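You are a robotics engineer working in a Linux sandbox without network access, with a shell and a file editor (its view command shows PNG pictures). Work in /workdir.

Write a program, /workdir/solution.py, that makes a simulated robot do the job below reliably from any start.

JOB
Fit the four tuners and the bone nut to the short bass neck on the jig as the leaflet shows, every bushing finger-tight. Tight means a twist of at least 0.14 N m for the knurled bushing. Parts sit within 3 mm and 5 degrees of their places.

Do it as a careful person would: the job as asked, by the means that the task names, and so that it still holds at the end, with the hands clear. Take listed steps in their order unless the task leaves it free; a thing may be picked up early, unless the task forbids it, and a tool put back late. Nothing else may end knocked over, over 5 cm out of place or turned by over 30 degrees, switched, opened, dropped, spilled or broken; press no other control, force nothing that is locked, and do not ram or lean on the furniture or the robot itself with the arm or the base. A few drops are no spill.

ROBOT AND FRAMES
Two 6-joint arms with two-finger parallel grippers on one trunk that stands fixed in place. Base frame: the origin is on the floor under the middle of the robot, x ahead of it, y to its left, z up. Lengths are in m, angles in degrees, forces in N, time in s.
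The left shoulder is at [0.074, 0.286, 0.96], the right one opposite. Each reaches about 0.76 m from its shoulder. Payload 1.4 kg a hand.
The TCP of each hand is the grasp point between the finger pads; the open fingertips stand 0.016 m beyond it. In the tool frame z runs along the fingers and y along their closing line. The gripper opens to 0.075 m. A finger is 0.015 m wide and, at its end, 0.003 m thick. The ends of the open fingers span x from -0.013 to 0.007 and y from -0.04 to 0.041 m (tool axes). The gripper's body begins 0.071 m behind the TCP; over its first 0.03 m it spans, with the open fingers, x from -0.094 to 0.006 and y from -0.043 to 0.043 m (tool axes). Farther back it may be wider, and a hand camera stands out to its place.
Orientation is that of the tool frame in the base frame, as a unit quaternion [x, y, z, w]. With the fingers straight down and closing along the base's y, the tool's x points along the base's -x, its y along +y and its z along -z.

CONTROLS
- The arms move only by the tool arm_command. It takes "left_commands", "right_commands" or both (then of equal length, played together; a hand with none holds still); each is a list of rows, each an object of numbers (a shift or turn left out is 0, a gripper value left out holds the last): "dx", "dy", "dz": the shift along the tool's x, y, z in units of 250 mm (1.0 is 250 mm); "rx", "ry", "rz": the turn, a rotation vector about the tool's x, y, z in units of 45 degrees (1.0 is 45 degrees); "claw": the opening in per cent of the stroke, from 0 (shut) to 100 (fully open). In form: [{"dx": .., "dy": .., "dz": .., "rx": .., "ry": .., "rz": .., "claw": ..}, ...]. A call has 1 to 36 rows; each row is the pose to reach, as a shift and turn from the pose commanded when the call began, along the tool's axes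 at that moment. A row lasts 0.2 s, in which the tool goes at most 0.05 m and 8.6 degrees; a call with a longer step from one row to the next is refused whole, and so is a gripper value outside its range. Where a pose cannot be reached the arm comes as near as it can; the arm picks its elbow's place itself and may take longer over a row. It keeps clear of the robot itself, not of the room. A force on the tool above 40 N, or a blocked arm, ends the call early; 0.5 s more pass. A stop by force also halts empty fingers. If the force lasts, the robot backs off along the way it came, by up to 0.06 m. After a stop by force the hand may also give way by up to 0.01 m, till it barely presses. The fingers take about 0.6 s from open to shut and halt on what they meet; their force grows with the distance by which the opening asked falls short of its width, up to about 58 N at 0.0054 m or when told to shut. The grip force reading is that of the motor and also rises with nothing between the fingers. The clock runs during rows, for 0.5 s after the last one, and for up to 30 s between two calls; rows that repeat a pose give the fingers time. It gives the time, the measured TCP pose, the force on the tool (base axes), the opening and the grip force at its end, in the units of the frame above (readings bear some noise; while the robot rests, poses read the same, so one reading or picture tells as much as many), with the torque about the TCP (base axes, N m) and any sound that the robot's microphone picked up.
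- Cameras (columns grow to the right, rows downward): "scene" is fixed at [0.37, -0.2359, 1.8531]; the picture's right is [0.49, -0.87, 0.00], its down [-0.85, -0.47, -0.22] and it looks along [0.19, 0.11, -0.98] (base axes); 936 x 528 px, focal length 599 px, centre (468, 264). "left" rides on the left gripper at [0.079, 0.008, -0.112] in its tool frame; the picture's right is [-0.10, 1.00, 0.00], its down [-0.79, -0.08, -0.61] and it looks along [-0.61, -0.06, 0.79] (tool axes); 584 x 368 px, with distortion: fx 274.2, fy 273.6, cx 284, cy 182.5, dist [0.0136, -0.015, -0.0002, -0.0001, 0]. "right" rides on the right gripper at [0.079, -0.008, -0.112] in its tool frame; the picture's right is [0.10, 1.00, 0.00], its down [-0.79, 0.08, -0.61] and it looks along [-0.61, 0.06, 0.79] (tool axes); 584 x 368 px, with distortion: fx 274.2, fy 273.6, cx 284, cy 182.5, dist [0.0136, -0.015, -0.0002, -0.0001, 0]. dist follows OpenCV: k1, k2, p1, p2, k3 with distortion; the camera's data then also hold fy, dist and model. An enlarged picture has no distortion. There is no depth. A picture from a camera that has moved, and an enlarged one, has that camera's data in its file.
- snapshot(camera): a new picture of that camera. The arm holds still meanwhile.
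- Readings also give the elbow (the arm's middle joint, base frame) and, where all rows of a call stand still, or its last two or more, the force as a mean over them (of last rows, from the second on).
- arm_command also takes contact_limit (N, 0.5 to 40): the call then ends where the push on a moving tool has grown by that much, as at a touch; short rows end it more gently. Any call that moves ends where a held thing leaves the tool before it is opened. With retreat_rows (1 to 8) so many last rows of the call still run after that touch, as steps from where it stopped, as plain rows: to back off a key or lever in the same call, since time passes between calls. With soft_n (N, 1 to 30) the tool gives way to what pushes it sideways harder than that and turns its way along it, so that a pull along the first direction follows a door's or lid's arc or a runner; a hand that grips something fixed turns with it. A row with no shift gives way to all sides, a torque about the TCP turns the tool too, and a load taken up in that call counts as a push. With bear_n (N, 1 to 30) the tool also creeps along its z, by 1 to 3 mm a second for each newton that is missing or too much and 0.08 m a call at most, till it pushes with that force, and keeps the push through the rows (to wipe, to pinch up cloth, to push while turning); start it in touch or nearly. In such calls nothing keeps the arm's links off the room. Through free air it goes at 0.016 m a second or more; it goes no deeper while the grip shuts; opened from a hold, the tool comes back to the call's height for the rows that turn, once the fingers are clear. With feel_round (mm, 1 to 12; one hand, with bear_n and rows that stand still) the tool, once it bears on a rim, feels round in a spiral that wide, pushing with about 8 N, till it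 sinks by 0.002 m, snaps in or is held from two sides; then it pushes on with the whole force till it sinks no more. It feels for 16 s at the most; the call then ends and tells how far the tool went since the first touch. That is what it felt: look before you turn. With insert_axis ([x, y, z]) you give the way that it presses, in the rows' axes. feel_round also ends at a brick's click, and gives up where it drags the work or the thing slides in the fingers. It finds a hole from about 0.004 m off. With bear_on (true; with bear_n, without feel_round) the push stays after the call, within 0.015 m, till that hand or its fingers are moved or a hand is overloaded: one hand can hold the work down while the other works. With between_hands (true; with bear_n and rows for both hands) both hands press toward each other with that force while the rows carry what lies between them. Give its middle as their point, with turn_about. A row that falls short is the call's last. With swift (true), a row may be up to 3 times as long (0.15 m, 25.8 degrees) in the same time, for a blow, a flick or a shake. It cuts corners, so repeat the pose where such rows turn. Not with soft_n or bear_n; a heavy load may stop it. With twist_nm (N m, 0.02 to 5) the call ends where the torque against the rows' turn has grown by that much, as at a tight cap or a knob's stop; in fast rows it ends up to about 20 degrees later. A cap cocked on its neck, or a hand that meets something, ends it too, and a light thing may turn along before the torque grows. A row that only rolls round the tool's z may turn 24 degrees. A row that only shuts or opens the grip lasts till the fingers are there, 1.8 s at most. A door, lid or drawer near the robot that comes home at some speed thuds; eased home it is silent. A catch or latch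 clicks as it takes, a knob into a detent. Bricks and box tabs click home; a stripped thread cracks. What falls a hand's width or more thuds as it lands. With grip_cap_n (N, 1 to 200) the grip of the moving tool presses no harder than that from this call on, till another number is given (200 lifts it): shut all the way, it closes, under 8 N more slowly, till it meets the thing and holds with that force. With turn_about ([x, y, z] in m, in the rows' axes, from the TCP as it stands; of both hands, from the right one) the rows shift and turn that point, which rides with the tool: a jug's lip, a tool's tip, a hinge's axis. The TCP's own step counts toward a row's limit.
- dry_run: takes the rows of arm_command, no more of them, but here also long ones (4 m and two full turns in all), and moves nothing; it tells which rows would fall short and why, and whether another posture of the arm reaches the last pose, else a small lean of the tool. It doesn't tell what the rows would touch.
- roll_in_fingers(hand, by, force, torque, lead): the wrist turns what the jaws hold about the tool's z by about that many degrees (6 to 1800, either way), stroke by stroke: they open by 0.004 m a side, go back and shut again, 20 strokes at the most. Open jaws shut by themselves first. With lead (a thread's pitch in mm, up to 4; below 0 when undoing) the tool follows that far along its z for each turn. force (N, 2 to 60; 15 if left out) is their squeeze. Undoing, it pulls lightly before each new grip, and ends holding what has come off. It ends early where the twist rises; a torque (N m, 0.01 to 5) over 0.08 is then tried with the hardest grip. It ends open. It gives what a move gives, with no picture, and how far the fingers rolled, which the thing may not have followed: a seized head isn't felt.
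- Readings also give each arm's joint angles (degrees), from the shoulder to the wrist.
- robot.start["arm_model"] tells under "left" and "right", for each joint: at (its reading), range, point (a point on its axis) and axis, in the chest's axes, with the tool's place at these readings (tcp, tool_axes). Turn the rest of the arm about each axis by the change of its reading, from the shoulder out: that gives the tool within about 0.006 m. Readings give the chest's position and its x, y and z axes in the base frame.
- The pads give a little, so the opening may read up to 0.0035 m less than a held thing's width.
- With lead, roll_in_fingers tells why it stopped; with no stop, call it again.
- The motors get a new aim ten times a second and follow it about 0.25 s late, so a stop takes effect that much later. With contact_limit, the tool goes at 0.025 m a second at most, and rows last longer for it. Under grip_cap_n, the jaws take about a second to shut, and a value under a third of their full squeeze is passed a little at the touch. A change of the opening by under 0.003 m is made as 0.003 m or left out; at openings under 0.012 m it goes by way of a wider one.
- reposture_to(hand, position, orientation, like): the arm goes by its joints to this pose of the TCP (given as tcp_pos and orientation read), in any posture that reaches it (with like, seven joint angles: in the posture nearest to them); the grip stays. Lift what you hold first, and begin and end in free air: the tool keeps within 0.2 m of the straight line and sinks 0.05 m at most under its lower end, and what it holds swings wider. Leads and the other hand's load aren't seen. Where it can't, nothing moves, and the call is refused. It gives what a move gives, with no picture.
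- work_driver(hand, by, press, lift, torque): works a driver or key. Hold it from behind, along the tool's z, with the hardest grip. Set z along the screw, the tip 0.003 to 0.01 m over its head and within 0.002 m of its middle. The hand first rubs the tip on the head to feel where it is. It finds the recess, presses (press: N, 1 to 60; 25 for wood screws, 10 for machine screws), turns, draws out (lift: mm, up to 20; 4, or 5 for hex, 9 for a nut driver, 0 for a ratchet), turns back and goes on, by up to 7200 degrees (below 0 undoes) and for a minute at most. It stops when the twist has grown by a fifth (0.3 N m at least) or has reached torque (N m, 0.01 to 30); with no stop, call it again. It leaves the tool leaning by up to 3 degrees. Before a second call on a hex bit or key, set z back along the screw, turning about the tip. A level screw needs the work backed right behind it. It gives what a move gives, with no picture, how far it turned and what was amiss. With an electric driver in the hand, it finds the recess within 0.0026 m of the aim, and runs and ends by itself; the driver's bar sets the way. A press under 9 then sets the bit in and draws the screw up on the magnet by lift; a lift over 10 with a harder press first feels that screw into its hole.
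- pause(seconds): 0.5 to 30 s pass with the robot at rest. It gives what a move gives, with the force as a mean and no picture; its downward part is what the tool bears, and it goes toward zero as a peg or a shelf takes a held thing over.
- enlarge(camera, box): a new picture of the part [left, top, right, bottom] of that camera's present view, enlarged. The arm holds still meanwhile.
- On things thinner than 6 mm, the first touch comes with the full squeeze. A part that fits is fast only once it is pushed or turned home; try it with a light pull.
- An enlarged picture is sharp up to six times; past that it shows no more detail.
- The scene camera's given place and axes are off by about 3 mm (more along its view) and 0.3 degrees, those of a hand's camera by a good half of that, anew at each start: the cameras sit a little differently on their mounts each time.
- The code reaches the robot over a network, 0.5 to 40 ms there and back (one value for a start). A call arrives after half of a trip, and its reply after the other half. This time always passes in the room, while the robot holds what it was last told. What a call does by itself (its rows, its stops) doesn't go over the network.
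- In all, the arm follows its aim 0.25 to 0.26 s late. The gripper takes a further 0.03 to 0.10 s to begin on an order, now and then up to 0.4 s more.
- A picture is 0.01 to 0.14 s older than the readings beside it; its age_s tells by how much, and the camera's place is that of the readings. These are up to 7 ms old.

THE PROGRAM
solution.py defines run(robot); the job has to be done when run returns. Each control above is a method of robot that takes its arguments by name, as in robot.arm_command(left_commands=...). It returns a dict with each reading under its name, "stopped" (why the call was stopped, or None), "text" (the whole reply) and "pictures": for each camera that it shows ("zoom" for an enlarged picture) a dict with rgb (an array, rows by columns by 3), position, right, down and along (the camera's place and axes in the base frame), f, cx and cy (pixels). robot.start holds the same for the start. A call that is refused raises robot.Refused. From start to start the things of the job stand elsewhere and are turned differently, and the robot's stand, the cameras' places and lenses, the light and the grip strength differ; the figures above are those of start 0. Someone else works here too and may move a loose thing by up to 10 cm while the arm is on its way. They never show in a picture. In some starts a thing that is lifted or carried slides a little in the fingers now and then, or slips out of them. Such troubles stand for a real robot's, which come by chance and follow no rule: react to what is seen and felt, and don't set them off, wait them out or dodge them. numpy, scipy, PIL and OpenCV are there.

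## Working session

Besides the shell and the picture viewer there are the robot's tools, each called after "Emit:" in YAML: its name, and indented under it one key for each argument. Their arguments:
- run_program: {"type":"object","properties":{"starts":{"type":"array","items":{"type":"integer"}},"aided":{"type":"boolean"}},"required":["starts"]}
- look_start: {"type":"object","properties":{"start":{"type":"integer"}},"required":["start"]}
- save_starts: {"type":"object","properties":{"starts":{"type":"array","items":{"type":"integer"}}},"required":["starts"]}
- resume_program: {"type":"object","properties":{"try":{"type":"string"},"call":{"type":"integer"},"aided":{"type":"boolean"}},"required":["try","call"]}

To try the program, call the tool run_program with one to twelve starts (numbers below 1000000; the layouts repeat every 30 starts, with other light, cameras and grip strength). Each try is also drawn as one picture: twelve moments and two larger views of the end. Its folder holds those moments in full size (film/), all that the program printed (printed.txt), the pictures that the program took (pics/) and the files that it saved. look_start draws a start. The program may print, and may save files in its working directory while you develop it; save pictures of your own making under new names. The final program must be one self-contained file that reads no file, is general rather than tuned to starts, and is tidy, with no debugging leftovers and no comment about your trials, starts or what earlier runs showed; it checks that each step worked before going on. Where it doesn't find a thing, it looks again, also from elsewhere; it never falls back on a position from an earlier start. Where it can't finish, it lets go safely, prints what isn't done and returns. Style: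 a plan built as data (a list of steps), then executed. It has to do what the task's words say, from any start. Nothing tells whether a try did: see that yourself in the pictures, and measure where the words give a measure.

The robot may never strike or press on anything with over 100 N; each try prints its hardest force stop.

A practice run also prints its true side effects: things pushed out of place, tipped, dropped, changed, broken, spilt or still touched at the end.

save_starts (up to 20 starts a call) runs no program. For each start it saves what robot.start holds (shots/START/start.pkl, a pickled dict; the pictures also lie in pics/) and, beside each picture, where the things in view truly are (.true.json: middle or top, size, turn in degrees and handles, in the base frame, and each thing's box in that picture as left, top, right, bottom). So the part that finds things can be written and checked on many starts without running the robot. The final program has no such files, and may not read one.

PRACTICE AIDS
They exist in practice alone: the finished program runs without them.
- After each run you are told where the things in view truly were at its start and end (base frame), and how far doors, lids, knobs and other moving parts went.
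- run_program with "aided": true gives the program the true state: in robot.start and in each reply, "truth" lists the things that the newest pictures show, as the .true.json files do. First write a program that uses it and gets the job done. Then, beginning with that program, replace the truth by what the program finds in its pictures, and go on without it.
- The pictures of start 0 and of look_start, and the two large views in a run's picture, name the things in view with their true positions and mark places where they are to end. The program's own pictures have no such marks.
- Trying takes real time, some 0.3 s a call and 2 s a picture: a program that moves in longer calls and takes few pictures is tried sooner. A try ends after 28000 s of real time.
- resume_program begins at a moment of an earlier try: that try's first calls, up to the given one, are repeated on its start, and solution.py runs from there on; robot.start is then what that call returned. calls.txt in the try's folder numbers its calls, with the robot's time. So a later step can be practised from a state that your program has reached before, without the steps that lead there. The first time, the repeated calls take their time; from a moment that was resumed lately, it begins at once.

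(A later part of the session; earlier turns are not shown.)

```bash
cd /workdir; cat src/50_grips.py src/60_moves.py
```

```text
# ---------------------------------------------------------------- choosing how to take a part

YAW_STEP = 6
YAWS, LEANS = np.arange(0, 360, YAW_STEP), np.arange(0, 70, 4)


def pinch(yaw, lean, corner, back=0.0):
    """The hand's pose in a part's frame, with the pads on its upright axis, or back from it."""
    height = corner + 4 * (np.sin(lean * DEG) + np.cos(lean * DEG))
    return turn("z", yaw) @ hand_pose((-back * MM, 0, height * MM), 0, lean) @ shift(*-PAD)


@dataclasses.dataclass
class Hold:
    """A way to hold a part; lengths are in mm."""
    width: float            # between the pads
    opening: float          # of the fingers on their way to it
    release: float          # of the fingers as they leave it in its place; 0 if it cannot be fitted so
    force: float            # of the grip
    corners: tuple = ()     # heights of the fingers' lowest corner above its base
    tilt: float = 0.0       # how far it may lean when it is fitted
    yaws: tuple = tuple(YAWS)
    backs: tuple = (0.0,)   # how far the pads may stay back from its axis

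    @property
    def squares(self):
        """Whether the pads meet flat faces, and so turn the part square to them."""
        return len(self.yaws) < len(YAWS)

    @property
    def grips(self):
        return np.array(list(itertools.product(LEANS, self.corners, self.backs)))


HOLDS = {
    "tuner": [Hold(11.8, 34, 30, 40, (20, 25))],
    "washer": [Hold(24.0, 50, 36, 20, (-3.5,), 16), Hold(24.0, 44, 36, 20, (0.6,), 16)],
    "bushing": [Hold(20.3, 40, 34, 20, (2.0,), 12)],
    "nut": [Hold(4.8, 24, 18, 30, (5.7, 7.0), 12, (0, 180)), Hold(38.0, 52, 0, 20, (1.2,), 0, (90, 270), (0, 4, 5))],
}
MASS = {"tuner": 0.06, "neck": 0.42}
PERIOD = {"tuner": 360, "nut": 180}


def strain(arm, hand):
    """The cost of a pose of the hand that takes the joints near their limits."""
    if room(joints_for(arm.side, hand)) < -14:
        return np.inf
    q = arm.solve(hand, 1)
    if room(q) > 1:
        q[2] = CRANK + np.sqrt(max((q[2] - CRANK) ** 2 - max(arm.lost_bend(q), 0), 0))
    margins = np.minimum(q - LIMITS[0], LIMITS[1] - q)
    return np.sum((1 - margins / np.array([15, 15, 20, 15, 20, 15])).clip(0) ** 2 * 4) if room(q) > 1 else np.inf


@dataclasses.dataclass
class Leg:
    """One carry: the grip in the part's frame, where the part goes, and how much it then leans."""
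    cost: float
    arm: Arm = None
    hold: Hold = None
    grip: np.ndarray = None
    goal: np.ndarray = None
    tilt: float = 0.0
    last: bool = True


class Planner:
    """Finds a grip with which an arm can take a part and fit it, or else a place to set it down first."""

    def __init__(self, cell, part):
        self.cell, self.part = cell, part
        self.reliefs = [cell.relief(margin, part) for margin in (0.002, 0.006, 0.012)]
        self.alike = range(0, len(YAWS), PERIOD.get(part.kind, YAW_STEP) // YAW_STEP)

    def costs(self, arm, pose, hold, opening):
        """The cost of each heading and grip of the hand for the part at that pose."""
        costs = np.full((len(YAWS), len(hold.grips)), np.inf)
        if np.linalg.norm((pose[:3, 3] - shoulder(arm.side))[:2]) > 0.77:
            return costs
        opened, closed = hand_skin(opening * MM), hand_skin(hold.width * MM)
        for yaw, (j, (lean, corner, back)) in itertools.product(hold.yaws, enumerate(hold.grips)):
            hand = pose @ pinch(yaw, lean, corner, back)
            cost = strain(arm, hand)
            if cost < np.inf:
                points = apply(hand, opened)
                tight = [relief.headroom(points) < 0.5 * MM for relief in self.reliefs]
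                blocked = tight[0] or self.reliefs[0].headroom(apply(hand, closed)) < 0.5 * MM
                cost += np.inf if blocked else 1.5 * tight[1] + 0.4 * tight[2]
                costs[yaw // YAW_STEP, j] = cost + 0.01 * lean + 0.1 * (corner - hold.corners[0] + back)
        return costs

    @staticmethod
    def pair(start, end, hold, tilt):
        """For each turn of the part between two tables: the least cost, and the entries that give it."""
        lean, corner, back = np.abs(hold.grips[:, None] - hold.grips).T
        change = np.where((lean <= tilt) & (corner + back == 0), 1.5 * lean / max(tilt, 1), np.inf)
        best = []
        for turned in range(len(YAWS)):
            total = start[:, :, None] + change + np.roll(end, -turned, 0)[:, None]
            best.append((total.min(), *np.unravel_index(total.argmin(), total.shape)))
        return best

    def spots(self, *arms):
        """Free places on the bench, the likeliest for a handover between those arms first."""
        jig = self.cell.jig.place
        x, y = np.meshgrid(np.arange(-0.265, -0.07, 0.01) + jig[0], np.arange(-0.4, jig[1] + 0.13, 0.01))
        places = np.stack([x.ravel(), y.ravel(), np.full(x.size, BENCH)], 1)
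        relief = self.reliefs[0]
        free = MM * cv2.distanceTransform(np.uint8(relief.heights == 0), cv2.DIST_L2, 3)[tuple(relief.cells(places).T)]
        rank = 0.1 * np.linalg.norm(places - self.part.place, axis=1) - free.clip(0, 0.045) + 9 * (free < 0.022)
        for arm in arms:
            rank += (np.linalg.norm((places - shoulder(arm.side))[:, :2], axis=1) - 0.48).clip(0)
        for _ in range(8):
            place = places[rank.argmin()]
            rank[np.linalg.norm(places - place, axis=1) < 0.05] = 99
            yield standing(*place[:2])

    def direct(self, goal, hold, takes):
        """The best carry straight to the goal."""
        best = Leg(np.inf)
        for arm, take in zip(self.cell.arms, takes):
            pairs = self.pair(take, self.costs(arm, goal, hold, hold.release), hold, hold.tilt)
            for turned in self.alike:
                cost, i, j, k = pairs[turned]
                if cost < best.cost:
                    best = Leg(cost, arm, hold, pinch(YAWS[i], *hold.grips[j]), goal @ turn("z", YAWS[turned]),
                               hold.grips[k, 0] - hold.grips[j, 0])
        return best

    def staged(self, goal, hold, takes, best):
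        """A carry to a place on the bench from which the part can be fitted, if that beats the best so far."""
        arms, then = self.cell.arms, [other for other in HOLDS[self.part.kind] if other.release][-1]
        fits = [self.costs(arm, goal, then, then.release) for arm in arms]
        first, second = (int(np.argmin([table.min() for table in tables])) for tables in (takes, fits))
        least = takes[first].min() + fits[second].min() + 3.0
        for spot in self.spots(arms[first], arms[second]):
            if best.cost <= least + 1.2:
                break
            down, up = self.costs(arms[first], spot, hold, hold.opening), self.costs(arms[second], spot, then, then.opening)
            back = np.array(self.pair(fits[second], up, then, then.tilt))[:, 0]
            for turned, (cost, i, j, _) in enumerate(self.pair(takes[first], down, hold, 0)):
                cost += np.roll(back, -turned)[self.alike].min() + 3.0
                pose = spot @ turn("z", YAWS[turned])
                if cost < best.cost and self.reliefs[1].headroom(Thing(self.part.kind, pose).skin()) > -MM:
                    best = Leg(cost, arms[first], hold, pinch(YAWS[i], *hold.grips[j]), pose, 0, False)
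        return best

    def leg(self, goal):
        """The next carry that brings the part toward its goal."""
        for hold in HOLDS[self.part.kind]:
            takes = [self.costs(arm, self.part.pose, hold, hold.opening) for arm in self.cell.arms]
            best = self.direct(goal, hold, takes) if hold.release else Leg(np.inf)
            if best.cost > 4.2:
                best = self.staged(goal, hold, takes, best)
            if best.cost < np.inf:
                return best
        raise Setback(f"no arm can take the {self.part.kind} where it has to go")
# ---------------------------------------------------------------- taking and placing

HOVER = 0.006


def locate(cell, arm, part):
    """Corrects a loose part's pose from the hand's camera; a washer on the rest goes with the rest."""
    rest = [t for t in cell.loose if t.kind == "rest" or (t.kind == "washer" and t.place[2] > BENCH + 0.01)]
    sigma = spread(3, 0, 0, 1 if part in rest else 4 * (part.kind in PERIOD))
    return cell.refit(arm, [cell.look(arm)], rest if part in rest else [part], sigma) > 0.3


def shut(arm, hold):
    """Closes the fingers and tells whether they are as far apart as the part is wide."""
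    arm.fingers(max(hold.width - 7, 0) * MM, 6, grip_cap_n=hold.force)
    return -3.5 < arm.width / MM - hold.width < 1.5


def take(cell, part, leg):
    """Closes the fingers on a loose part and lifts it."""
    arm, grip = leg.arm, leg.grip

    def above(height):
        return arm.lifted(arm.solve(part.pose @ grip), height)

    cell.travel(arm, above(0.045), width=leg.hold.opening * MM)
    if not locate(cell, arm, part):
        raise Setback(f"the {part.kind} is not where it was")
    arm.settle(arm.pose(above(0.045)), spread(2.5, 10, 2, 2))
    arm.rise(apply(part.pose @ grip, PAD)[2] + 0.004 - apply(arm.pose(), PAD)[2])
    locate(cell, arm, part)
    if arm.settle(part.pose @ grip, spread(1.2, 0.9, 1.5, 1.5)) == TRIMS:
        raise Setback(f"the hand does not get to the {part.kind}")
    if not shut(arm, leg.hold):
        raise Setback(f"the fingers missed the {part.kind}")
    if leg.hold.squares:
        part.pose = motion(np.r_[0, 0, 0, np.cross((part.pose @ grip)[:3, 1], arm.pose()[:3, 1])], part.place) @ part.pose
    cell.loose.remove(part)
    arm.hold(part, MASS.get(part.kind, 0.0))
    arm.rise(0.02)


def inspect(cell, arm, anchors=None):
    """Looks where the hand is, and how the part sits in it."""
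    part = arm.held
    if not arm.holding():
        raise Setback(f"the {part.kind} has slipped out of the fingers")
    views, sigma = [cell.look(arm, anchors)], spread(1, 2, 2, 3 * (part.kind == "tuner"))
    if cell.refit(arm, views, [part], sigma) < 0.3:
        cell.refit(arm, views, [part], 3 * sigma, 0.45)


def hand_for(arm, leg, height, lead=0.0):
    """The hand's pose that has the held part that high over its goal, and further out by lead."""
    across = (leg.goal @ leg.grip)[:3, 1]
    outward = (leg.goal[:3, 3] - shoulder(arm.side)) * [1, 1, 0]
    move = np.r_[lead * outward / np.linalg.norm(outward) + [0, 0, height], -leg.tilt * DEG * across]
    return motion(move, leg.goal[:3, 3]) @ leg.goal @ inverse(arm.grip)


def over_goal(arm, leg):
    return arm.held.place[2] - leg.goal[2, 3]


def line_up(cell, arm, leg, entry, tolerance, lead=0.0):
    """Looks and trims till a press will take the held part through its place's entry, that high over the goal."""
    for wider in (1, 1.2, 1.4, 1.6):
        inspect(cell, arm, list(cell.fitted.values()))
        if not arm.settle(hand_for(arm, leg, entry, lead), wider * tolerance, arm.grip[:3, 3], HOVER):
            return


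def insert(cell, arm, leg, entry, depth, tolerance, leads=(0.3, -0.7, 1.3, -1.7, 2.3, -2.7)):
    """Carries the held part over its place and presses it in through the entry, by that depth."""
    cell.travel(arm, arm.lifted(arm.solve(hand_for(arm, leg, entry)), 0.024))
    for lead in leads:
        line_up(cell, arm, leg, entry, tolerance, lead * MM)
        arm.press(over_goal(arm, leg) - entry + depth, 0.004)
        inspect(cell, arm, list(cell.fitted.values()))
        if over_goal(arm, leg) < entry - 0.55 * depth:
            return
        arm.rise(0.008)
    raise Setback(f"the {arm.held.kind} does not go into its place")


def let_go(arm, width):
    arm.load = NO_LOAD
    arm.send([arm.aim_for(arm.q, 0)], hold=1)
    arm.fingers(width * MM)
    part, arm.held = arm.held, None
    return part


def leave_fitted(cell, leg, index, pose, height):
    """Lets go of the held part in its place and lifts the hand off it."""
    part = let_go(leg.arm, leg.hold.release)
    part.pose, cell.fitted[part.kind, index] = pose, part
    leg.arm.rise(height)


def from_above(cell, part, anchor):
    """The part as the scene camera shows it at or near its place, measured from the anchor."""
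    for arm in cell.arms:
        cell.park(arm)
    view, others = cell.close_up(part.place), [t for t in cell.things if t not in (part, anchor)] + [GROUND]
    fit = Fit([view], [anchor], others + [part], part.place, spread(2, 0, 0, 0.5), (10, 6, 3, 2))
    view.pose = inverse(fit.move) @ view.pose
    moves = grid(part.place, part.pose[:3, :3], (0.012, 0.004, 0, 0, 0, 0), (0.5 * MM,) * 6)
    fit = best_fit([view], [part], others + [anchor], part.place, spread(6, 0, 0, 2), moves, 2.5)
    return part.moved(fit.move) if fit.quality > 0.3 else None


def confirm(cell, arm, key, sigma):
    """Looks whether a part that has been let go sits in its place; if not, it counts as lost."""
    part = cell.fitted[key]
    place, anchors = part.pose, [thing for thing in cell.fitted.values() if thing is not part]

    def near(pose):
        off = gap(pose, place)
        return np.hypot(*off[:2]) < 3 * MM and abs(off[2]) < 3 * sigma[2] and np.linalg.norm(off[3:]) < 4 * DEG

    with contextlib.suppress(Setback):
        seen = cell.refit(arm, [cell.look(arm, anchors)], [part], sigma) > 0.35 and near(part.pose)
        part.pose = place
        if seen:
            return
    seen = from_above(cell, part, cell.fitted.get(("neck", 0), cell.jig))
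    if not (seen and near(seen.pose)):
        del cell.fitted[key]
        raise Setback(f"the {part.kind} does not sit in its place")


def withdraw(arm):
    """Draws the open fingers back along themselves, and lifts the hand."""
    arm.line(arm.pose() @ shift(z=-0.02))
    arm.rise(0.03)


def set_down(cell, arm, goal):
    """Puts the held part down, upright, at a free place."""
    cell.travel(arm, arm.lifted(arm.solve(goal @ inverse(arm.grip)), 0.02))
    with contextlib.suppress(Setback):
        inspect(cell, arm)
    arm.settle(goal @ inverse(arm.grip), spread(1.5, 15, 2, 4), arm.grip[:3, 3], 0.015, 5)
    arm.press(arm.held.place[2] - goal[2, 3], 0.002)
    part = let_go(arm, arm.width / MM + 16)
    part.pose = standing(*part.place[:2], heading(part.pose), goal[2, 3] - BENCH)
    cell.loose.append(part)
    withdraw(arm)


def fetch(cell, kind, goal):
    """Has an arm take a loose part of that kind, in a grip with which it can be fitted at the goal."""
    part = cell.loose_part(kind, goal)
    for _ in range(4):
        leg = Planner(cell, part).leg(goal)
        if not cell.take_turn(leg.arm):
            leg = Planner(cell, part).leg(goal)
            cell.take_turn(leg.arm)
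        take(cell, part, leg)
        if leg.last:
            return leg.arm, leg
        set_down(cell, leg.arm, leg.goal)
    raise Setback(f"no grip was found for the {kind}")


def on_post(cell, index, height):
    return cell.jig.pose @ shift(0, -PITCH * MM * index, height * MM)


def fit_tuner(cell, index):
    arm, leg = fetch(cell, "tuner", on_post(cell, index, BOARD))
    insert(cell, arm, leg, (RIM - BOARD) * MM, (RIM - BOARD) * MM, spread(0.75, 3.5, 1.5, 1.2))
    leave_fitted(cell, leg, index, leg.goal, 0.04)
    confirm(cell, arm, ("tuner", index), spread(1, 1, 1, 2))
```

```bash
cd /workdir; cat src/65_neck.py src/70_rings.py src/90_plan.py
```

```text
# ---------------------------------------------------------------- the neck

NECK_MIDDLE = np.array([NECK_AXIS - 1, -297.0, 16.0]) * MM
HEAD_MIDDLE = np.array([0.0, -1.5 * PITCH, HEAD_BACK]) * MM
OVER_TIPS, OVER_THREADS = ((BOARD + top - CORK_TOP - HEAD_BACK) * MM for top in (POST_TOP, THREAD_TOP))


def neck_pinch(y, cant, lean):
    """The hand's pose on the neck, in its frame, and the width between the pads (mm).

    The closing line is canted, so that the far pad bears on the fretboard's edge and the near
    pad under the round back; the hand leans along the neck.
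    """
    c, s = np.cos(cant * DEG), np.sin(cant * DEG)
    width = half_width(y) * c + (FRETBOARD - SLOT_FLOOR) * s + np.hypot(half_width(y) * c, 22 * s)
    edge = shift((NECK_AXIS + half_width(y)) * MM, y * MM, FRETBOARD * MM) @ turn("y", -cant)
    depth = 6 + 0.4 * max(0, 20 - cant)
    return edge @ shift(-width / 2 * MM) @ pinch(np.copysign(90, lean), abs(lean), -depth), width


def neck_over(seat, height, roll=0.0, pitch=0.0):
    """The neck with its head that high over the seat, and rolled and pitched about the head."""
    return seat @ shift(*HEAD_MIDDLE) @ shift(z=height) @ turn("y", -roll) @ turn("x", pitch) @ shift(*-HEAD_MIDDLE)


def neck_leg(cell, neck, seat):
    """The best grip for the neck; where the arm falls short, the neck is carried rolled a little."""
    around, own = cell.relief(0.003, neck), Relief([neck], 0.004)
    best = Leg(np.inf)
    for arm, y, cant, lean in itertools.product(cell.arms, range(-330, -265, 15), range(0, 29, 2), range(-45, 50, 10)):
        grip, width = neck_pinch(y, cant, lean)
        hand, skin = neck.pose @ grip, hand_skin(round(width + 10) * MM)
        cost = ((y - NECK_MIDDLE[1] / MM) / 30) ** 2 + (cant / 22) ** 2 + (lean / 50) ** 2
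        if cost > best.cost or cost + strain(arm, hand) >= best.cost:
            continue
        if around.headroom(apply(hand, skin)) < MM or own.headroom(apply(hand, skin[skin[:, 2] < -0.05])) < MM:
            continue
        cost += strain(arm, hand) + strain(arm, shift(z=0.07) @ hand)
        for roll in range(0, 15, 2):
            hands = [neck_over(seat, height, roll) @ grip for height in (OVER_TIPS + 0.01, OVER_THREADS * (roll > 2))]
            total = cost + (roll / 6) ** 2 + sum(strain(arm, hand) for hand in hands) / 2
            if total < best.cost and around.headroom(apply(hands[1], skin)) > MM:
                best = Leg(total, arm, Hold(width - 0.5, width + 12, width + 14, 200), grip, seat, roll)
    if best.cost == np.inf:
        raise Setback("no arm can take the neck to the jig")
    return best


def take_neck(cell, neck, leg):
    arm, inward = leg.arm, leg.grip[:3, 2] * [1, 0, 1]

    def short_of_grip(distance):
        return neck.pose @ shift(*(-distance * inward / np.linalg.norm(inward))) @ leg.grip

    cell.travel(arm, arm.solve(short_of_grip(0.05)), width=leg.hold.opening * MM)
    if cell.refit(arm, [cell.look(arm)], [neck], spread(1, 0, 0, 0.2)) < 0.3:
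        raise Setback("the neck is not where it was")
    arm.line(short_of_grip(0.025))
    arm.settle(short_of_grip(0.025), spread(2, 3, 2, 2))
    arm.line(short_of_grip(0.003))
    cell.look(arm)
    arm.settle(short_of_grip(0), spread(1.5, 1, 1.5, 1.2))
    arm.fingers(0, 6, grip_cap_n=200)
    if abs(arm.width / MM - leg.hold.width + 1) > 4:
        raise Setback("the fingers missed the neck")
    cell.loose.remove(neck)
    arm.hold(neck, MASS["neck"], NECK_MIDDLE)


def inspect_neck(cell, arm, sigma=spread(1, 1.5, 1, 0.4)):
    """Looks how the neck lies in the fingers, and tells how high its head is over its seat."""
    views = [cell.look(arm), cell.close_up(apply(arm.held.pose, HEAD_MIDDLE))]
    if cell.refit(arm, views, [arm.held], sigma) < 0.3:
        raise Setback("the neck is not seen in the fingers")
    return apply(arm.held.pose, HEAD_MIDDLE)[2] - BENCH - (CORK_TOP + HEAD_BACK) * MM


def thread_neck(cell, arm, leg):
    """Starts the head's holes on the four posts."""
    for _ in range(4):
        for wider in (1, 1.1, 1.2, 1.4, 1.6):
            inspect_neck(cell, arm)
            entry = neck_over(leg.goal, OVER_TIPS, leg.tilt, 1.0) @ inverse(arm.grip)
            if not arm.settle(entry, wider * spread(0.9, 5, 1.5, 0.5), apply(arm.grip, HEAD_MIDDLE), 0.01, 5):
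                break
        arm.press(apply(arm.held.pose, HEAD_MIDDLE)[2] - apply(entry @ arm.grip, HEAD_MIDDLE)[2] + 0.013)
        if inspect_neck(cell, arm) < OVER_TIPS - 0.005:
            return
        arm.rise(0.02)
    raise Setback("the neck does not go over the posts")


def leave_neck(arm, leg):
    """Opens the fingers and draws them off the neck the way they came."""
    inward = arm.pose()[:3, 2] * [1, 0, 1]
    let_go(arm, leg.hold.release)
    arm.line(shift(*(-0.05 * inward / np.linalg.norm(inward))) @ arm.pose())


def fit_neck(cell, _):
    seat = cell.jig.pose @ shift(z=CORK_TOP * MM)
    neck = cell.loose_part("neck", seat)
    leg = neck_leg(cell, neck, seat)
    if not cell.take_turn(leg.arm):
        leg = neck_leg(cell, neck, seat)
        cell.take_turn(leg.arm)
    arm, lying = leg.arm, neck.pose
    take_neck(cell, neck, leg)
    for height in (0.025, CORK_TOP * MM + OVER_TIPS + 0.02):
        arm.line(shift(z=height) @ lying @ inverse(arm.grip))
        inspect_neck(cell, arm, spread(2, 3, 3, 1))
    arm.line(neck_over(seat, OVER_TIPS + 0.022, leg.tilt, 1.0) @ inverse(arm.grip))
    thread_neck(cell, arm, leg)
    if leg.tilt <= 2:
        arm.rise(-inspect_neck(cell, arm), pace=0.2)
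        inspect_neck(cell, arm)
    leave_neck(arm, leg)
    neck.pose, cell.fitted["neck", 0] = seat, neck
    with contextlib.suppress(Setback):
        cell.look(arm)
# ---------------------------------------------------------------- washers, bushings and the nut

FACE, TIPS, THREADS = CORK_TOP + HEAD_FACE, BOARD + POST_TOP, BOARD + THREAD_TOP
BUSHING_START, BUSHING_HOME = THREADS - 2.5, FACE + WASHER_THICK
KNURL, TIGHT = HOLDS["bushing"][0], 0.14


def thread_on(cell, kind, index, height):
    """Takes a ring and lowers it over a post, down to that height."""
    arm, leg = fetch(cell, kind, on_post(cell, index, height))
    insert(cell, arm, leg, (TIPS - height) * MM, 0.006, spread(0.9, 3.5, 2.5, 4))
    arm.settle(hand_for(arm, leg, (THREADS - height) * MM), spread(0.7, 4, 3, 5), arm.grip[:3, 3], 0.004, 3)
    arm.press(over_goal(arm, leg), 0.002)
    return leg


def fit_washer(cell, index):
    leg = thread_on(cell, "washer", index, FACE + 5)
    leave_fitted(cell, leg, index, on_post(cell, index, FACE), 0.03)
    confirm(cell, leg.arm, ("washer", index), spread(1, 3, 1, 0))


def fit_bushing(cell, index):
    leg = thread_on(cell, "bushing", index, BUSHING_START)
    leave_fitted(cell, leg, index, on_post(cell, index, BUSHING_START), 0.025)
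    confirm(cell, leg.arm, ("bushing", index), spread(1, 2, 1, 0))


def sweep(cell, arm, bushing):
    """The lean and the headings of the widest clockwise swing round a bushing; it has to begin at ease."""
    costs = np.roll(Planner(cell, bushing).costs(arm, bushing.pose, KNURL, KNURL.release), len(YAWS) // 2, 0)
    swings = [(0, 0, 0, 0)]
    for (lean, *_), column in zip(KNURL.grips, costs.T):
        for free, run in itertools.groupby(zip(YAWS[::-1] - 180, column[::-1]), lambda entry: entry[1] < 3.5):
            run = np.array(list(itertools.dropwhile(lambda entry: entry[1] > 2.7, run)))
            if free and len(run):
                swings.append((len(run) - run[:, 1].mean(), lean, run[0, 0], run[-1, 0]))
    return max(swings)


class Spanner:
    """Turns a bushing stroke by stroke, with the leaning hand swinging round the post."""

    SHORT = 5

    def __init__(self, cell, index):
        self.cell, self.bushing, self.trim = cell, cell.fitted["bushing", index], np.zeros(3)
        self.home = on_post(cell, index, BUSHING_HOME)
        swings = {arm: sweep(cell, arm, self.bushing) for arm in cell.arms}
        self.arm = max(swings, key=swings.get)
        _, lean, first, last = swings[self.arm]
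        self.angle = first - last
        if self.angle < 30:
            raise Setback("no arm has room to turn the bushing")
        self.grips = [pinch(yaw, lean, KNURL.corners[0]) for yaw in np.linspace(first, last, int(self.angle / 7.2) + 2)]

    @property
    def height(self):
        """How high the bushing stands over the washer."""
        return self.bushing.place[2] - self.home[2, 3]

    def look(self):
        anchors = [thing for thing in self.cell.fitted.values() if thing is not self.bushing]
        view = self.cell.look(self.arm, anchors)
        others = anchors + hand_parts(self.arm.pose(), self.arm.width) + [GROUND]
        guesses = [Thing("bushing", shift(z=z) @ self.home) for z in np.arange(0, 0.0075, MM)]
        fits = {guess: Fit([view], [guess], others, guess.place, spread(0.6, 2, 0.3, 0), (3, 1.5)) for guess in guesses}
        best = max(fits, key=lambda guess: fits[guess].quality)
        if fits[best].quality > 0.35:
            self.bushing.pose = shift(z=best.moved(fits[best].move).place[2] - self.home[2, 3]) @ self.home

    def swing(self, grips, trim=(0, 0, 0), **options):
        self.arm.follow([self.arm.solve(shift(*trim) @ self.bushing.pose @ grip) for grip in grips], **options)

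    def straddle(self):
        """Lowers the open fingers round the bushing, in the middle of the swing."""
        arm, grip = self.arm, self.grips[len(self.grips) // 2]
        self.cell.take_turn(arm)
        self.cell.travel(arm, arm.lifted(arm.solve(self.bushing.pose @ grip), 0.028), width=KNURL.release * MM)
        self.look()
        arm.settle(shift(z=0.028) @ self.bushing.pose @ grip, spread(2.5, 10, 2, 3))
        arm.rise(apply(self.bushing.pose @ grip, PAD)[2] + 0.002 - apply(arm.pose(), PAD)[2])

    def swing_back(self):
        """Opens and goes back to the first grip; each miss there trims the swings that follow."""
        turns = [np.linalg.norm(gap(self.bushing.pose @ grip, self.arm.pose())[3:]) for grip in self.grips]
        grips = self.grips[max(np.argmin(turns) - 1, 0)::-1]
        for _ in range(5):
            self.swing(grips, self.trim, width=KNURL.release * MM, wait=2)
            self.look()
            miss = self.arm.miss(self.bushing.pose @ self.grips[0], PAD)[0][:3]
            near = np.abs(miss).max() < 0.003
            self.trim = np.clip(self.trim + (0.4 if near else 0.8) * miss, -0.01, 0.01)
            if near:
                return
            grips = self.grips[1:3] + self.grips[3::-1]
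        raise Setback("the fingers do not get round the bushing")

    def stroke(self, force, length=None):
        """Swings clockwise with that grip; tells the twist felt at the end, or None if the fingers came off."""
        self.swing_back()
        width = (KNURL.width - 7 if force else KNURL.release) * MM
        try:
            self.swing(self.grips[1:length], width=width, wait=3, grip_cap_n=force or KNURL.force)
        except Halt:
            return None
        if force and self.arm.width < (KNURL.width - 3.5) * MM:
            return None
        return self.arm.moment[2] + np.cross(self.arm.pose()[:3, 3] - self.bushing.place, self.arm.force)[2]

    def is_tight(self, idle):
        """Short strokes with the hardest grip, till the bushing has twice borne the twist or runs freely."""
        twists = []
        while len(twists) < 8:
            twist = self.stroke(200, self.SHORT)
            twists.append(0.6 * TIGHT if twist is None else twist - idle)
            if sum(twist > 1.2 * TIGHT for twist in twists) == 2 or max(twists) < 0.5 * TIGHT:
                break
        return sum(twist > 1.2 * TIGHT for twist in twists) == 2


def tighten(cell, index):
    """Runs a bushing down with long, light strokes and makes it tight with short, hard ones."""
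    spanner = Spanner(cell, index)
    spanner.straddle()
    idle, tight = spanner.stroke(0, spanner.SHORT) or 0.0, False
    for _ in range(6 + int(3000 / spanner.angle)):
        free = spanner.stroke(KNURL.force) is not None
        spanner.bushing.pose = shift(z=-min(spanner.angle / 360 * MM, max(spanner.height, 0))) @ spanner.bushing.pose
        tight = (spanner.height < 0.3 * MM or not free) and spanner.is_tight(idle)
        if tight:
            break
    spanner.arm.fingers(KNURL.release * MM)
    spanner.arm.rise(0.028)
    spanner.arm.find_aim()
    spanner.look()
    if not tight or spanner.height > 1.2 * MM:
        raise Setback("the bushing is not tight on its washer")


def fit_nut(cell, _):
    slot = cell.fitted["neck", 0].pose @ shift(NECK_AXIS * MM, SLOT * MM, SLOT_FLOOR * MM)
    depth, tolerance = (FRETBOARD - SLOT_FLOOR) * MM, np.array([1.0 * MM, 0.4 * MM, 3.5 * MM, 2 * DEG, 2 * DEG, DEG])
    for _ in range(3):
        arm, leg = fetch(cell, "nut", slot)
        insert(cell, arm, leg, depth, depth, tolerance, [2.0] * 6)
        leave_fitted(cell, leg, 0, leg.goal, 0.02)
        nut = from_above(cell, cell.fitted["nut", 0], cell.fitted["neck", 0])
        if nut and (np.abs(nut.place - slot[:3, 3])[:2] < (1.9 * MM, 1.3 * MM)).all():
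            return
        del cell.fitted["nut", 0]
        if not nut:
            break
        cell.loose.append(nut)
    raise Setback("the nut does not sit in its place")
# ---------------------------------------------------------------- the plan

Step = collections.namedtuple("Step", "name action index")
POSTS = range(4)
PLAN = ([Step(f"tuner {i + 1} in its pocket", fit_tuner, i) for i in POSTS]
        + [Step("the neck over the posts", fit_neck, 0)]
        + [Step(f"washer {i + 1} on its post", fit_washer, i) for i in POSTS]
        + [step for i in POSTS for step in (Step(f"bushing {i + 1} on its post", fit_bushing, i),
                                            Step(f"bushing {i + 1} tight", tighten, i))]
        + [Step("the nut in its slot", fit_nut, 0)])
TRIES = 5


def stand_down(cell, arm):
    """Frees a hand after a setback: what it still holds goes back where it came from."""
    if arm.aim is not None and arm.holding():
        set_down(cell, arm, arm.taken_from)
    elif arm.aim is not None and np.abs(arm.q - FOLDED).max() > 5:
        let_go(arm, min(arm.width / MM + 12, STROKE / MM))
        withdraw(arm)
    if arm.aim is not None:
        arm.find_aim()
    cell.park(arm)


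def carry_out(cell, step):
    """Does a step; after each setback the hands are freed and everything is looked for anew."""
    for attempt in range(TRIES):
        try:
            if attempt or not cell.fitted:
                for arm in cell.arms:
                    stand_down(cell, arm)
                cell.survey()
            step.action(cell, step.index)
            return True
        except (Setback, cell.robot.Refused) as trouble:
            print(f"{step.name}: {trouble}")
    return False


def run(robot):
    cell = Cell(robot)
    left = list(itertools.dropwhile(lambda step: carry_out(cell, step), PLAN))
    for arm in cell.arms:
        with contextlib.suppress(Setback, robot.Refused):
            stand_down(cell, arm)
    print("Not done: " + "; ".join(step.name for step in left) if left else "The job is done.")
```

```bash
cd /workdir; cat src/20_vision.py
```

```text
# ---------------------------------------------------------------- laying shapes over pictures

class View:
    """A picture with its camera; the pose's axes are the picture's right, down and along."""

    def __init__(self, picture):
        self.rgb = np.ascontiguousarray(picture["rgb"], np.uint8)
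        self.size = np.array(self.rgb.shape[1::-1])
        self.focal = np.array([picture["f"], picture.get("fy", picture["f"])], float)
        self.centre = np.array([picture["cx"], picture["cy"]], float)
        self.bend = np.asarray(picture.get("dist", (0, 0)), float)[:2]
        self.pose = np.eye(4)
        axes = np.stack([picture["right"], picture["down"], picture["along"]], 1)
        self.pose[:3, :3] = Rotation.from_matrix(axes).as_matrix()
        self.pose[:3, 3] = picture["position"]
        self.blurred = {}

    def swell(self, flat):
        r2 = np.minimum((flat ** 2).sum(-1, keepdims=True), 2.0)
        return 1 + r2 * (self.bend[0] + r2 * self.bend[1])

    def depth(self, points):
        return (points - self.pose[:3, 3]) @ self.pose[:3, 2]

    def project(self, points):
        local = (np.asarray(points, float) - self.pose[:3, 3]) @ self.pose[:3, :3]
        flat = local[..., :2] / np.maximum(local[..., 2:], 1e-3)
        return flat * self.swell(flat) * self.focal + self.centre

    def rays(self, pixels):
        flat = (np.asarray(pixels, float) - self.centre) / self.focal
        flat = flat / self.swell(flat / self.swell(flat))
        return flat @ self.pose[:3, :2].T + self.pose[:3, 2]

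    def shows(self, pixels, border=0):
        return ((pixels > border) & (pixels < self.size - border)).all(-1)

    def gain(self):
        """The factors that bring the bench top, which most of the work area shows, to its own colour."""
        level = np.stack(np.meshgrid(np.linspace(0.4, 0.8, 40), np.linspace(-0.5, 0.4, 80), BENCH), -1)
        pixels = self.project(level.reshape(-1, 3))
        seen = self.colours(pixels[None], 2.0)[0, self.shows(pixels)]
        return np.float32(WOOD) / np.median(seen, axis=0).clip(20) if len(seen) else 1.0

    def colours(self, pixels, blur):
        if blur not in self.blurred:
            self.blurred[blur] = cv2.GaussianBlur(self.rgb, (0, 0), blur)
        return cv2.remap(self.blurred[blur], (pixels - 0.5).astype(np.float32), None,
                         cv2.INTER_LINEAR, borderMode=cv2.BORDER_REPLICATE).astype(np.float32)


def cast(view, things, pixels):
    """What each pixel should show: its depth, the solid's number and its colour (nan: a mirror)."""
    rays = view.rays(pixels)
    depth, owner = np.full(len(rays), 9.0), np.full(len(rays), -1)
    colour = np.tile(np.array(WALL, float), (len(rays), 1))
    number = -1
    for thing in things:
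        eye, local = apply(inverse(thing.pose), view.pose[:3, 3]), rays @ thing.pose[:3, :3]
        for solid in thing.solids:
            number += 1
            corners = apply(thing.pose, solid.corners)
            ahead = view.depth(corners) > 0.01
            if not ahead.any():
                continue
            near = np.arange(len(rays))
            if ahead.all():
                outline = view.project(corners)
                near = near[((pixels > outline.min(0) - 2) & (pixels < outline.max(0) + 2)).all(1)]
            if not len(near):
                continue
            slope = local[near] @ solid.planes[:, :3].T + 1e-12
            meets = -(solid.planes[:, :3] @ eye + solid.planes[:, 3]) / slope
            entries = np.where(slope < 0, meets, -9.0)
            face, entry = entries.argmax(1), entries.max(1)
            hit = (entry < np.where(slope > 0, meets, 9.0).min(1)) & (entry > 0) & (entry < depth[near])
            upward = solid.planes[face[hit], :3] @ thing.pose[2, :3]
            near = near[hit]
            depth[near], owner[near] = entry[hit], number
            shade = (0.65 + 0.35 * upward)[:, None]
            colour[near] = shade * solid.colour if solid.colour else np.nan
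    return depth, owner, colour


class Edges:
    """Points on the visible edges of some things, with the change of colour expected at each."""

    def __init__(self, view, things, others, spacing=4.0):
        ends, owners, number = [np.zeros((0, 2, 3))], [np.zeros((0, 2), int)], -1
        for k, thing in enumerate(things):
            eye = apply(inverse(thing.pose), view.pose[:3, 3])
            for solid in thing.solids:
                number += 1
                if len(solid.ends):
                    front = (solid.planes[:, :3] @ eye + solid.planes[:, 3] > 0)[solid.faces].sum(1)
                    seen = (front == 1) | ((front == 2) & solid.sharp)
                    ends.append(apply(thing.pose, solid.ends[seen]))
                    owners.append(np.tile([number, k], (seen.sum(), 1)))
        ends, owners = np.concatenate(ends), np.concatenate(owners)
        pixels = view.project(ends)
        keep = (view.depth(ends) > 0.02).all(1) & view.shows(pixels.mean(1), -0.3 * view.size[0])
        ends, owners, run = ends[keep], owners[keep], pixels[keep, 1] - pixels[keep, 0]
        lengths = np.linalg.norm(run, axis=1) + 1e-9
        marks = np.arange(spacing / 2, lengths.sum(), max(spacing, lengths.sum() / 2500))
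        piece = np.searchsorted(lengths.cumsum(), marks)
        share = (lengths.cumsum()[piece] - marks) / lengths[piece]
        points = ends[piece, 1] + share[:, None] * (ends[piece, 0] - ends[piece, 1])
        normals = (run[piece] / lengths[piece, None])[:, ::-1] * [1, -1]
        pixels = view.project(points)
        sides = np.concatenate([pixels + 1.2 * normals, pixels - 1.2 * normals])
        depth, owner, colour = (np.array(np.split(a, 2)) for a in cast(view, things + others, sides))
        own, mirror = owner == owners[piece, 0], np.isnan(colour[..., 0]).any(0)
        hidden = (~own & (depth < view.depth(points) - 0.004 - 3 * view.depth(points) ** 2
                          / view.focal[0] / np.abs(view.pose[2, 3] - points[:, 2]).clip(0.02))).any(0)
        contrast = np.nan_to_num(colour[0] - colour[1])
        strength = np.linalg.norm(contrast, axis=1)
        keep = (view.shows(pixels, 4) & own.any(0) & ~hidden
                & np.where(mirror, ~np.isnan(colour[..., 0]).all(0), strength > 25))
        self.view, self.points, self.normals = view, points[keep], normals[keep]
        self.contrast = (contrast / (strength[:, None] + 1e-9))[keep]
        self.mirror, self.thing = mirror[keep], owners[piece, 1][keep]

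    def response(self, change):
        """How well changes of colour (edges by trials by 3) match what is expected, 0 to 1."""
        signed = np.einsum("ijk,ik->ij", change, self.contrast)
        value = np.where(self.mirror[:, None], 0.7 * np.linalg.norm(change, axis=2), signed)
        return value.clip(0) / (np.abs(value) + 12)

    def scores(self, moves, blur):
        """The mean match of the edges after each of the moves."""
        scores = []
        for some in np.array_split(moves, len(moves) // 400 + 1):
            points = np.einsum("kab,ib->ika", some[:, :3, :3], self.points) + some[:, :3, 3]
            pixels, step = self.view.project(points), blur * self.normals[:, None]
            change = self.view.colours(pixels + step, blur) - self.view.colours(pixels - step, blur)
            scores.append((self.response(0.5 * change) * self.view.shows(pixels)).mean(0))
        return np.concatenate(scores)

    def offsets(self, move, reach):
        """How far along its normal each edge is found, and how clearly."""
        steps = np.arange(-reach - 2, reach + 2.01, 0.5)
        pixels = self.view.project(apply(move, self.points))[:, None] + steps[:, None] * self.normals[:, None]
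        along = 1.5 * self.normals[:, None, ::-1] * [1, -1]
        profile = sum(self.view.colours(pixels + k * along, 0.7) for k in (-1, 0, 1)) / 3
        match, steps = self.response((profile[:, 3:] - profile[:, :-3]) / 1.5), steps[:-3] + 0.75
        left, middle, right = match[:, :-2], match[:, 1:-1], match[:, 2:]
        peaks = np.where((middle >= left) & (middle > right), middle, 0)
        best = (peaks * np.exp(-0.5 * (steps[1:-1] / reach) ** 2)).argmax(1)
        a, b, c = (m[np.arange(len(best)), best] for m in (left, middle, right))
        found = steps[1:-1][best] + 0.25 * ((a - c) / np.minimum(a - 2 * b + c, -1e-6)).clip(-2, 2)
        return found, (2.5 * peaks[np.arange(len(best)), best] - 0.25).clip(0, 1)

    def jacobian(self, move, pivot):
        points = apply(move, self.points)
        here = self.view.project(points)
        slope = np.stack([((self.view.project(points + 1e-5 * axis) - here) * self.normals).sum(1)
                          for axis in np.eye(3)], 1) / 1e-5
        return np.hstack([slope, np.cross(points - pivot, slope)])


class Fit:
    """The move that lays some things over pictures of them, and how well it does.

    sigma holds the move to what is likely; information is what the pictures tell about it,
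    and quality the share of the expected edges that is seen.
    """

    def __init__(self, views, things, others, pivot, sigma, reaches=(6, 3, 1.5), start=None):
        self.move = np.eye(4) if start is None else start
        self.information, self.quality, self.count = np.zeros((6, 6)), 0.0, 0
        self.shares = np.zeros((2, len(things)))
        prior = np.diag(np.asarray(sigma) ** -2.0) if np.ndim(sigma) == 1 else np.linalg.inv(sigma)
        for reach in reaches:
            moved = [thing.moved(self.move) for thing in things]
            sets = [e for e in (Edges(view, moved, others) for view in views) if len(e.points)]
            if not sets:
                return
            base = inverse(self.move)
            for _ in range(3):
                since, centre = self.move @ base, apply(self.move, pivot)
                found, clear = map(np.concatenate, zip(*(e.offsets(since, reach) for e in sets)))
                jacobian = np.concatenate([e.jacobian(since, centre) for e in sets])
                so_far, step = gap(self.move @ shift(*pivot), shift(*pivot)), np.zeros(6)
                for width in (reach, 0.6 * reach, 0.4 * reach + 0.2):
                    weight = clear / (1 + ((found - jacobian @ step) / width) ** 2) ** 2
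                    self.information = jacobian.T @ (jacobian * weight[:, None]) / (2 + reach) ** 2
                    pull = jacobian.T @ (weight * found) / (2 + reach) ** 2
                    step = np.linalg.solve(self.information + prior, pull - prior @ so_far)
                self.move = motion(step, centre) @ self.move
        seen = clear * np.exp(-0.5 * ((found - jacobian @ step) / 1.2) ** 2)
        owner = np.concatenate([e.thing for e in sets])
        self.shares = np.array([np.bincount(owner, w, len(things)) for w in (seen, None)])
        self.quality, self.count = seen.mean(), len(seen)


def best_fit(views, things, others, pivot, sigma, moves, blur=2.0, tries=3):
    """Tries the moves on the first view and refines the best few that differ."""
    edges = Edges(views[0], things, others)
    if len(edges.points) < 10:
        return Fit(views, things, others, pivot, sigma)
    edges = Edges(views[0], things, others, 4.0 * max(1, len(edges.points) / 250))
    scores, fits = edges.scores(moves, blur), []
    probes = edges.points[::len(edges.points) // 6 + 1]
    places = views[0].project(np.einsum("kab,ib->kia", moves[:, :3, :3], probes) + moves[:, None, :3, 3])
    for _ in range(tries):
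        best = scores.argmax()
        if fits and scores[best] < 0.75 * top:
            break
        top = top if fits else scores[best]
        fits.append(Fit(views, things, others, pivot, sigma, (3 * blur, 2 * blur, 3, 1.5), moves[best]))
        scores[np.linalg.norm(places - places[best], axis=2).mean(1) < 3 * blur] = -1
    most = max(fit.count for fit in fits) + 1
    return max(fits, key=lambda fit: fit.quality * min(1, fit.count / most / 0.7))


def grid(pivot, axes, spans, steps):
    """Moves along and about the given axes: spans and steps hold three shifts and three turns."""
    ranges = [np.arange(-round(span / step), round(span / step) + 1) * step if span else [0.0]
              for span, step in zip(spans, steps)]
    twists = np.stack(np.meshgrid(*ranges), -1).reshape(-1, 2, 3) @ axes.T
    return motion(twists.reshape(-1, 6), pivot)


def scatter(pivot, sigma, count=600):
    """Moves of a likely size, the first of them none at all."""
    return motion(np.random.default_rng(0).normal(size=(count, 6)) * sigma * np.linspace(0, 2, count)[:, None] ** 0.5, pivot)


def slopes(picture, hue, low, high):
    """Which way a map grows in that hue between two levels, with strong edges counting alike."""
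    grey = np.clip((picture @ np.float32(hue) - low) / (high - low), 0.1, 0.9).astype(np.float32)
    slope = np.stack(np.gradient(cv2.GaussianBlur(grey, (0, 0), 1.2)), -1)
    return slope / (np.linalg.norm(slope, axis=2, keepdims=True) + 0.15)


def likely_poses(view, model, top, hue, yaws, region, step=0.0015):
    """Where and how turned a thing, lying as the model does, best matches the picture."""
    corners = apply(model.pose, np.concatenate([solid.corners for solid in model.solids]))
    radius = int(min(np.linalg.norm(corners[:, :2], axis=1).max(), 0.2) / step) + 4
    size = (np.subtract(region[1], region[0]) / step).astype(int) + 1
    x, y = np.meshgrid(*(region[0][i] + step * np.arange(-radius, size[i] + radius) for i in (0, 1)),
                       indexing="ij")
    level = np.stack([x, y, np.full_like(x, BENCH + top * MM)], -1)
    shown = view.shows(view.project(level), 2) & (view.depth(level) > 0.02)
    eye = View({"rgb": np.zeros((2 * radius + 1,) * 2 + (3,)), "f": 5 / step, "cx": radius, "cy": radius,
                "position": (0, 0, level[0, 0, 2] + 5), "right": (0, 1, 0), "down": (1, 0, 0),
                "along": (0, 0, -1)})
    drawn = cast(eye, [model, Thing("bench", standing(0, 0))], np.indices(eye.size).T.reshape(-1, 2))[2]
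    drawn = np.where(np.isnan(drawn), STEEL, drawn).reshape(eye.rgb.shape).astype(np.float32)
    low, high = np.dot(WOOD, hue), (drawn @ hue).max()
    field = slopes(view.colours(view.project(level), 0.7) * view.gain(), hue, low, high) * shown[..., None]
    best, best_yaw = np.full(size, -1.0), np.zeros(size)
    for yaw in yaws:
        spin = cv2.getRotationMatrix2D((radius, radius), float(yaw), 1)
        pattern = slopes(cv2.warpAffine(drawn, spin, drawn.shape[:2], borderValue=WOOD), hue, low, high)
        score = cv2.matchTemplate(field, pattern, cv2.TM_CCORR) / (pattern ** 2).sum()
        best_yaw[score > best], best = yaw, np.maximum(score, best)
    peaks = np.argwhere((best >= cv2.dilate(best, np.ones((9, 9)))) & (best > 0.25))
    return [(shift(*(region[0] + step * peak)) @ turn("z", best_yaw[tuple(peak)]) @ model.pose,
             best[tuple(peak)]) for peak in peaks[np.argsort(-best[tuple(peaks.T)])]]
```

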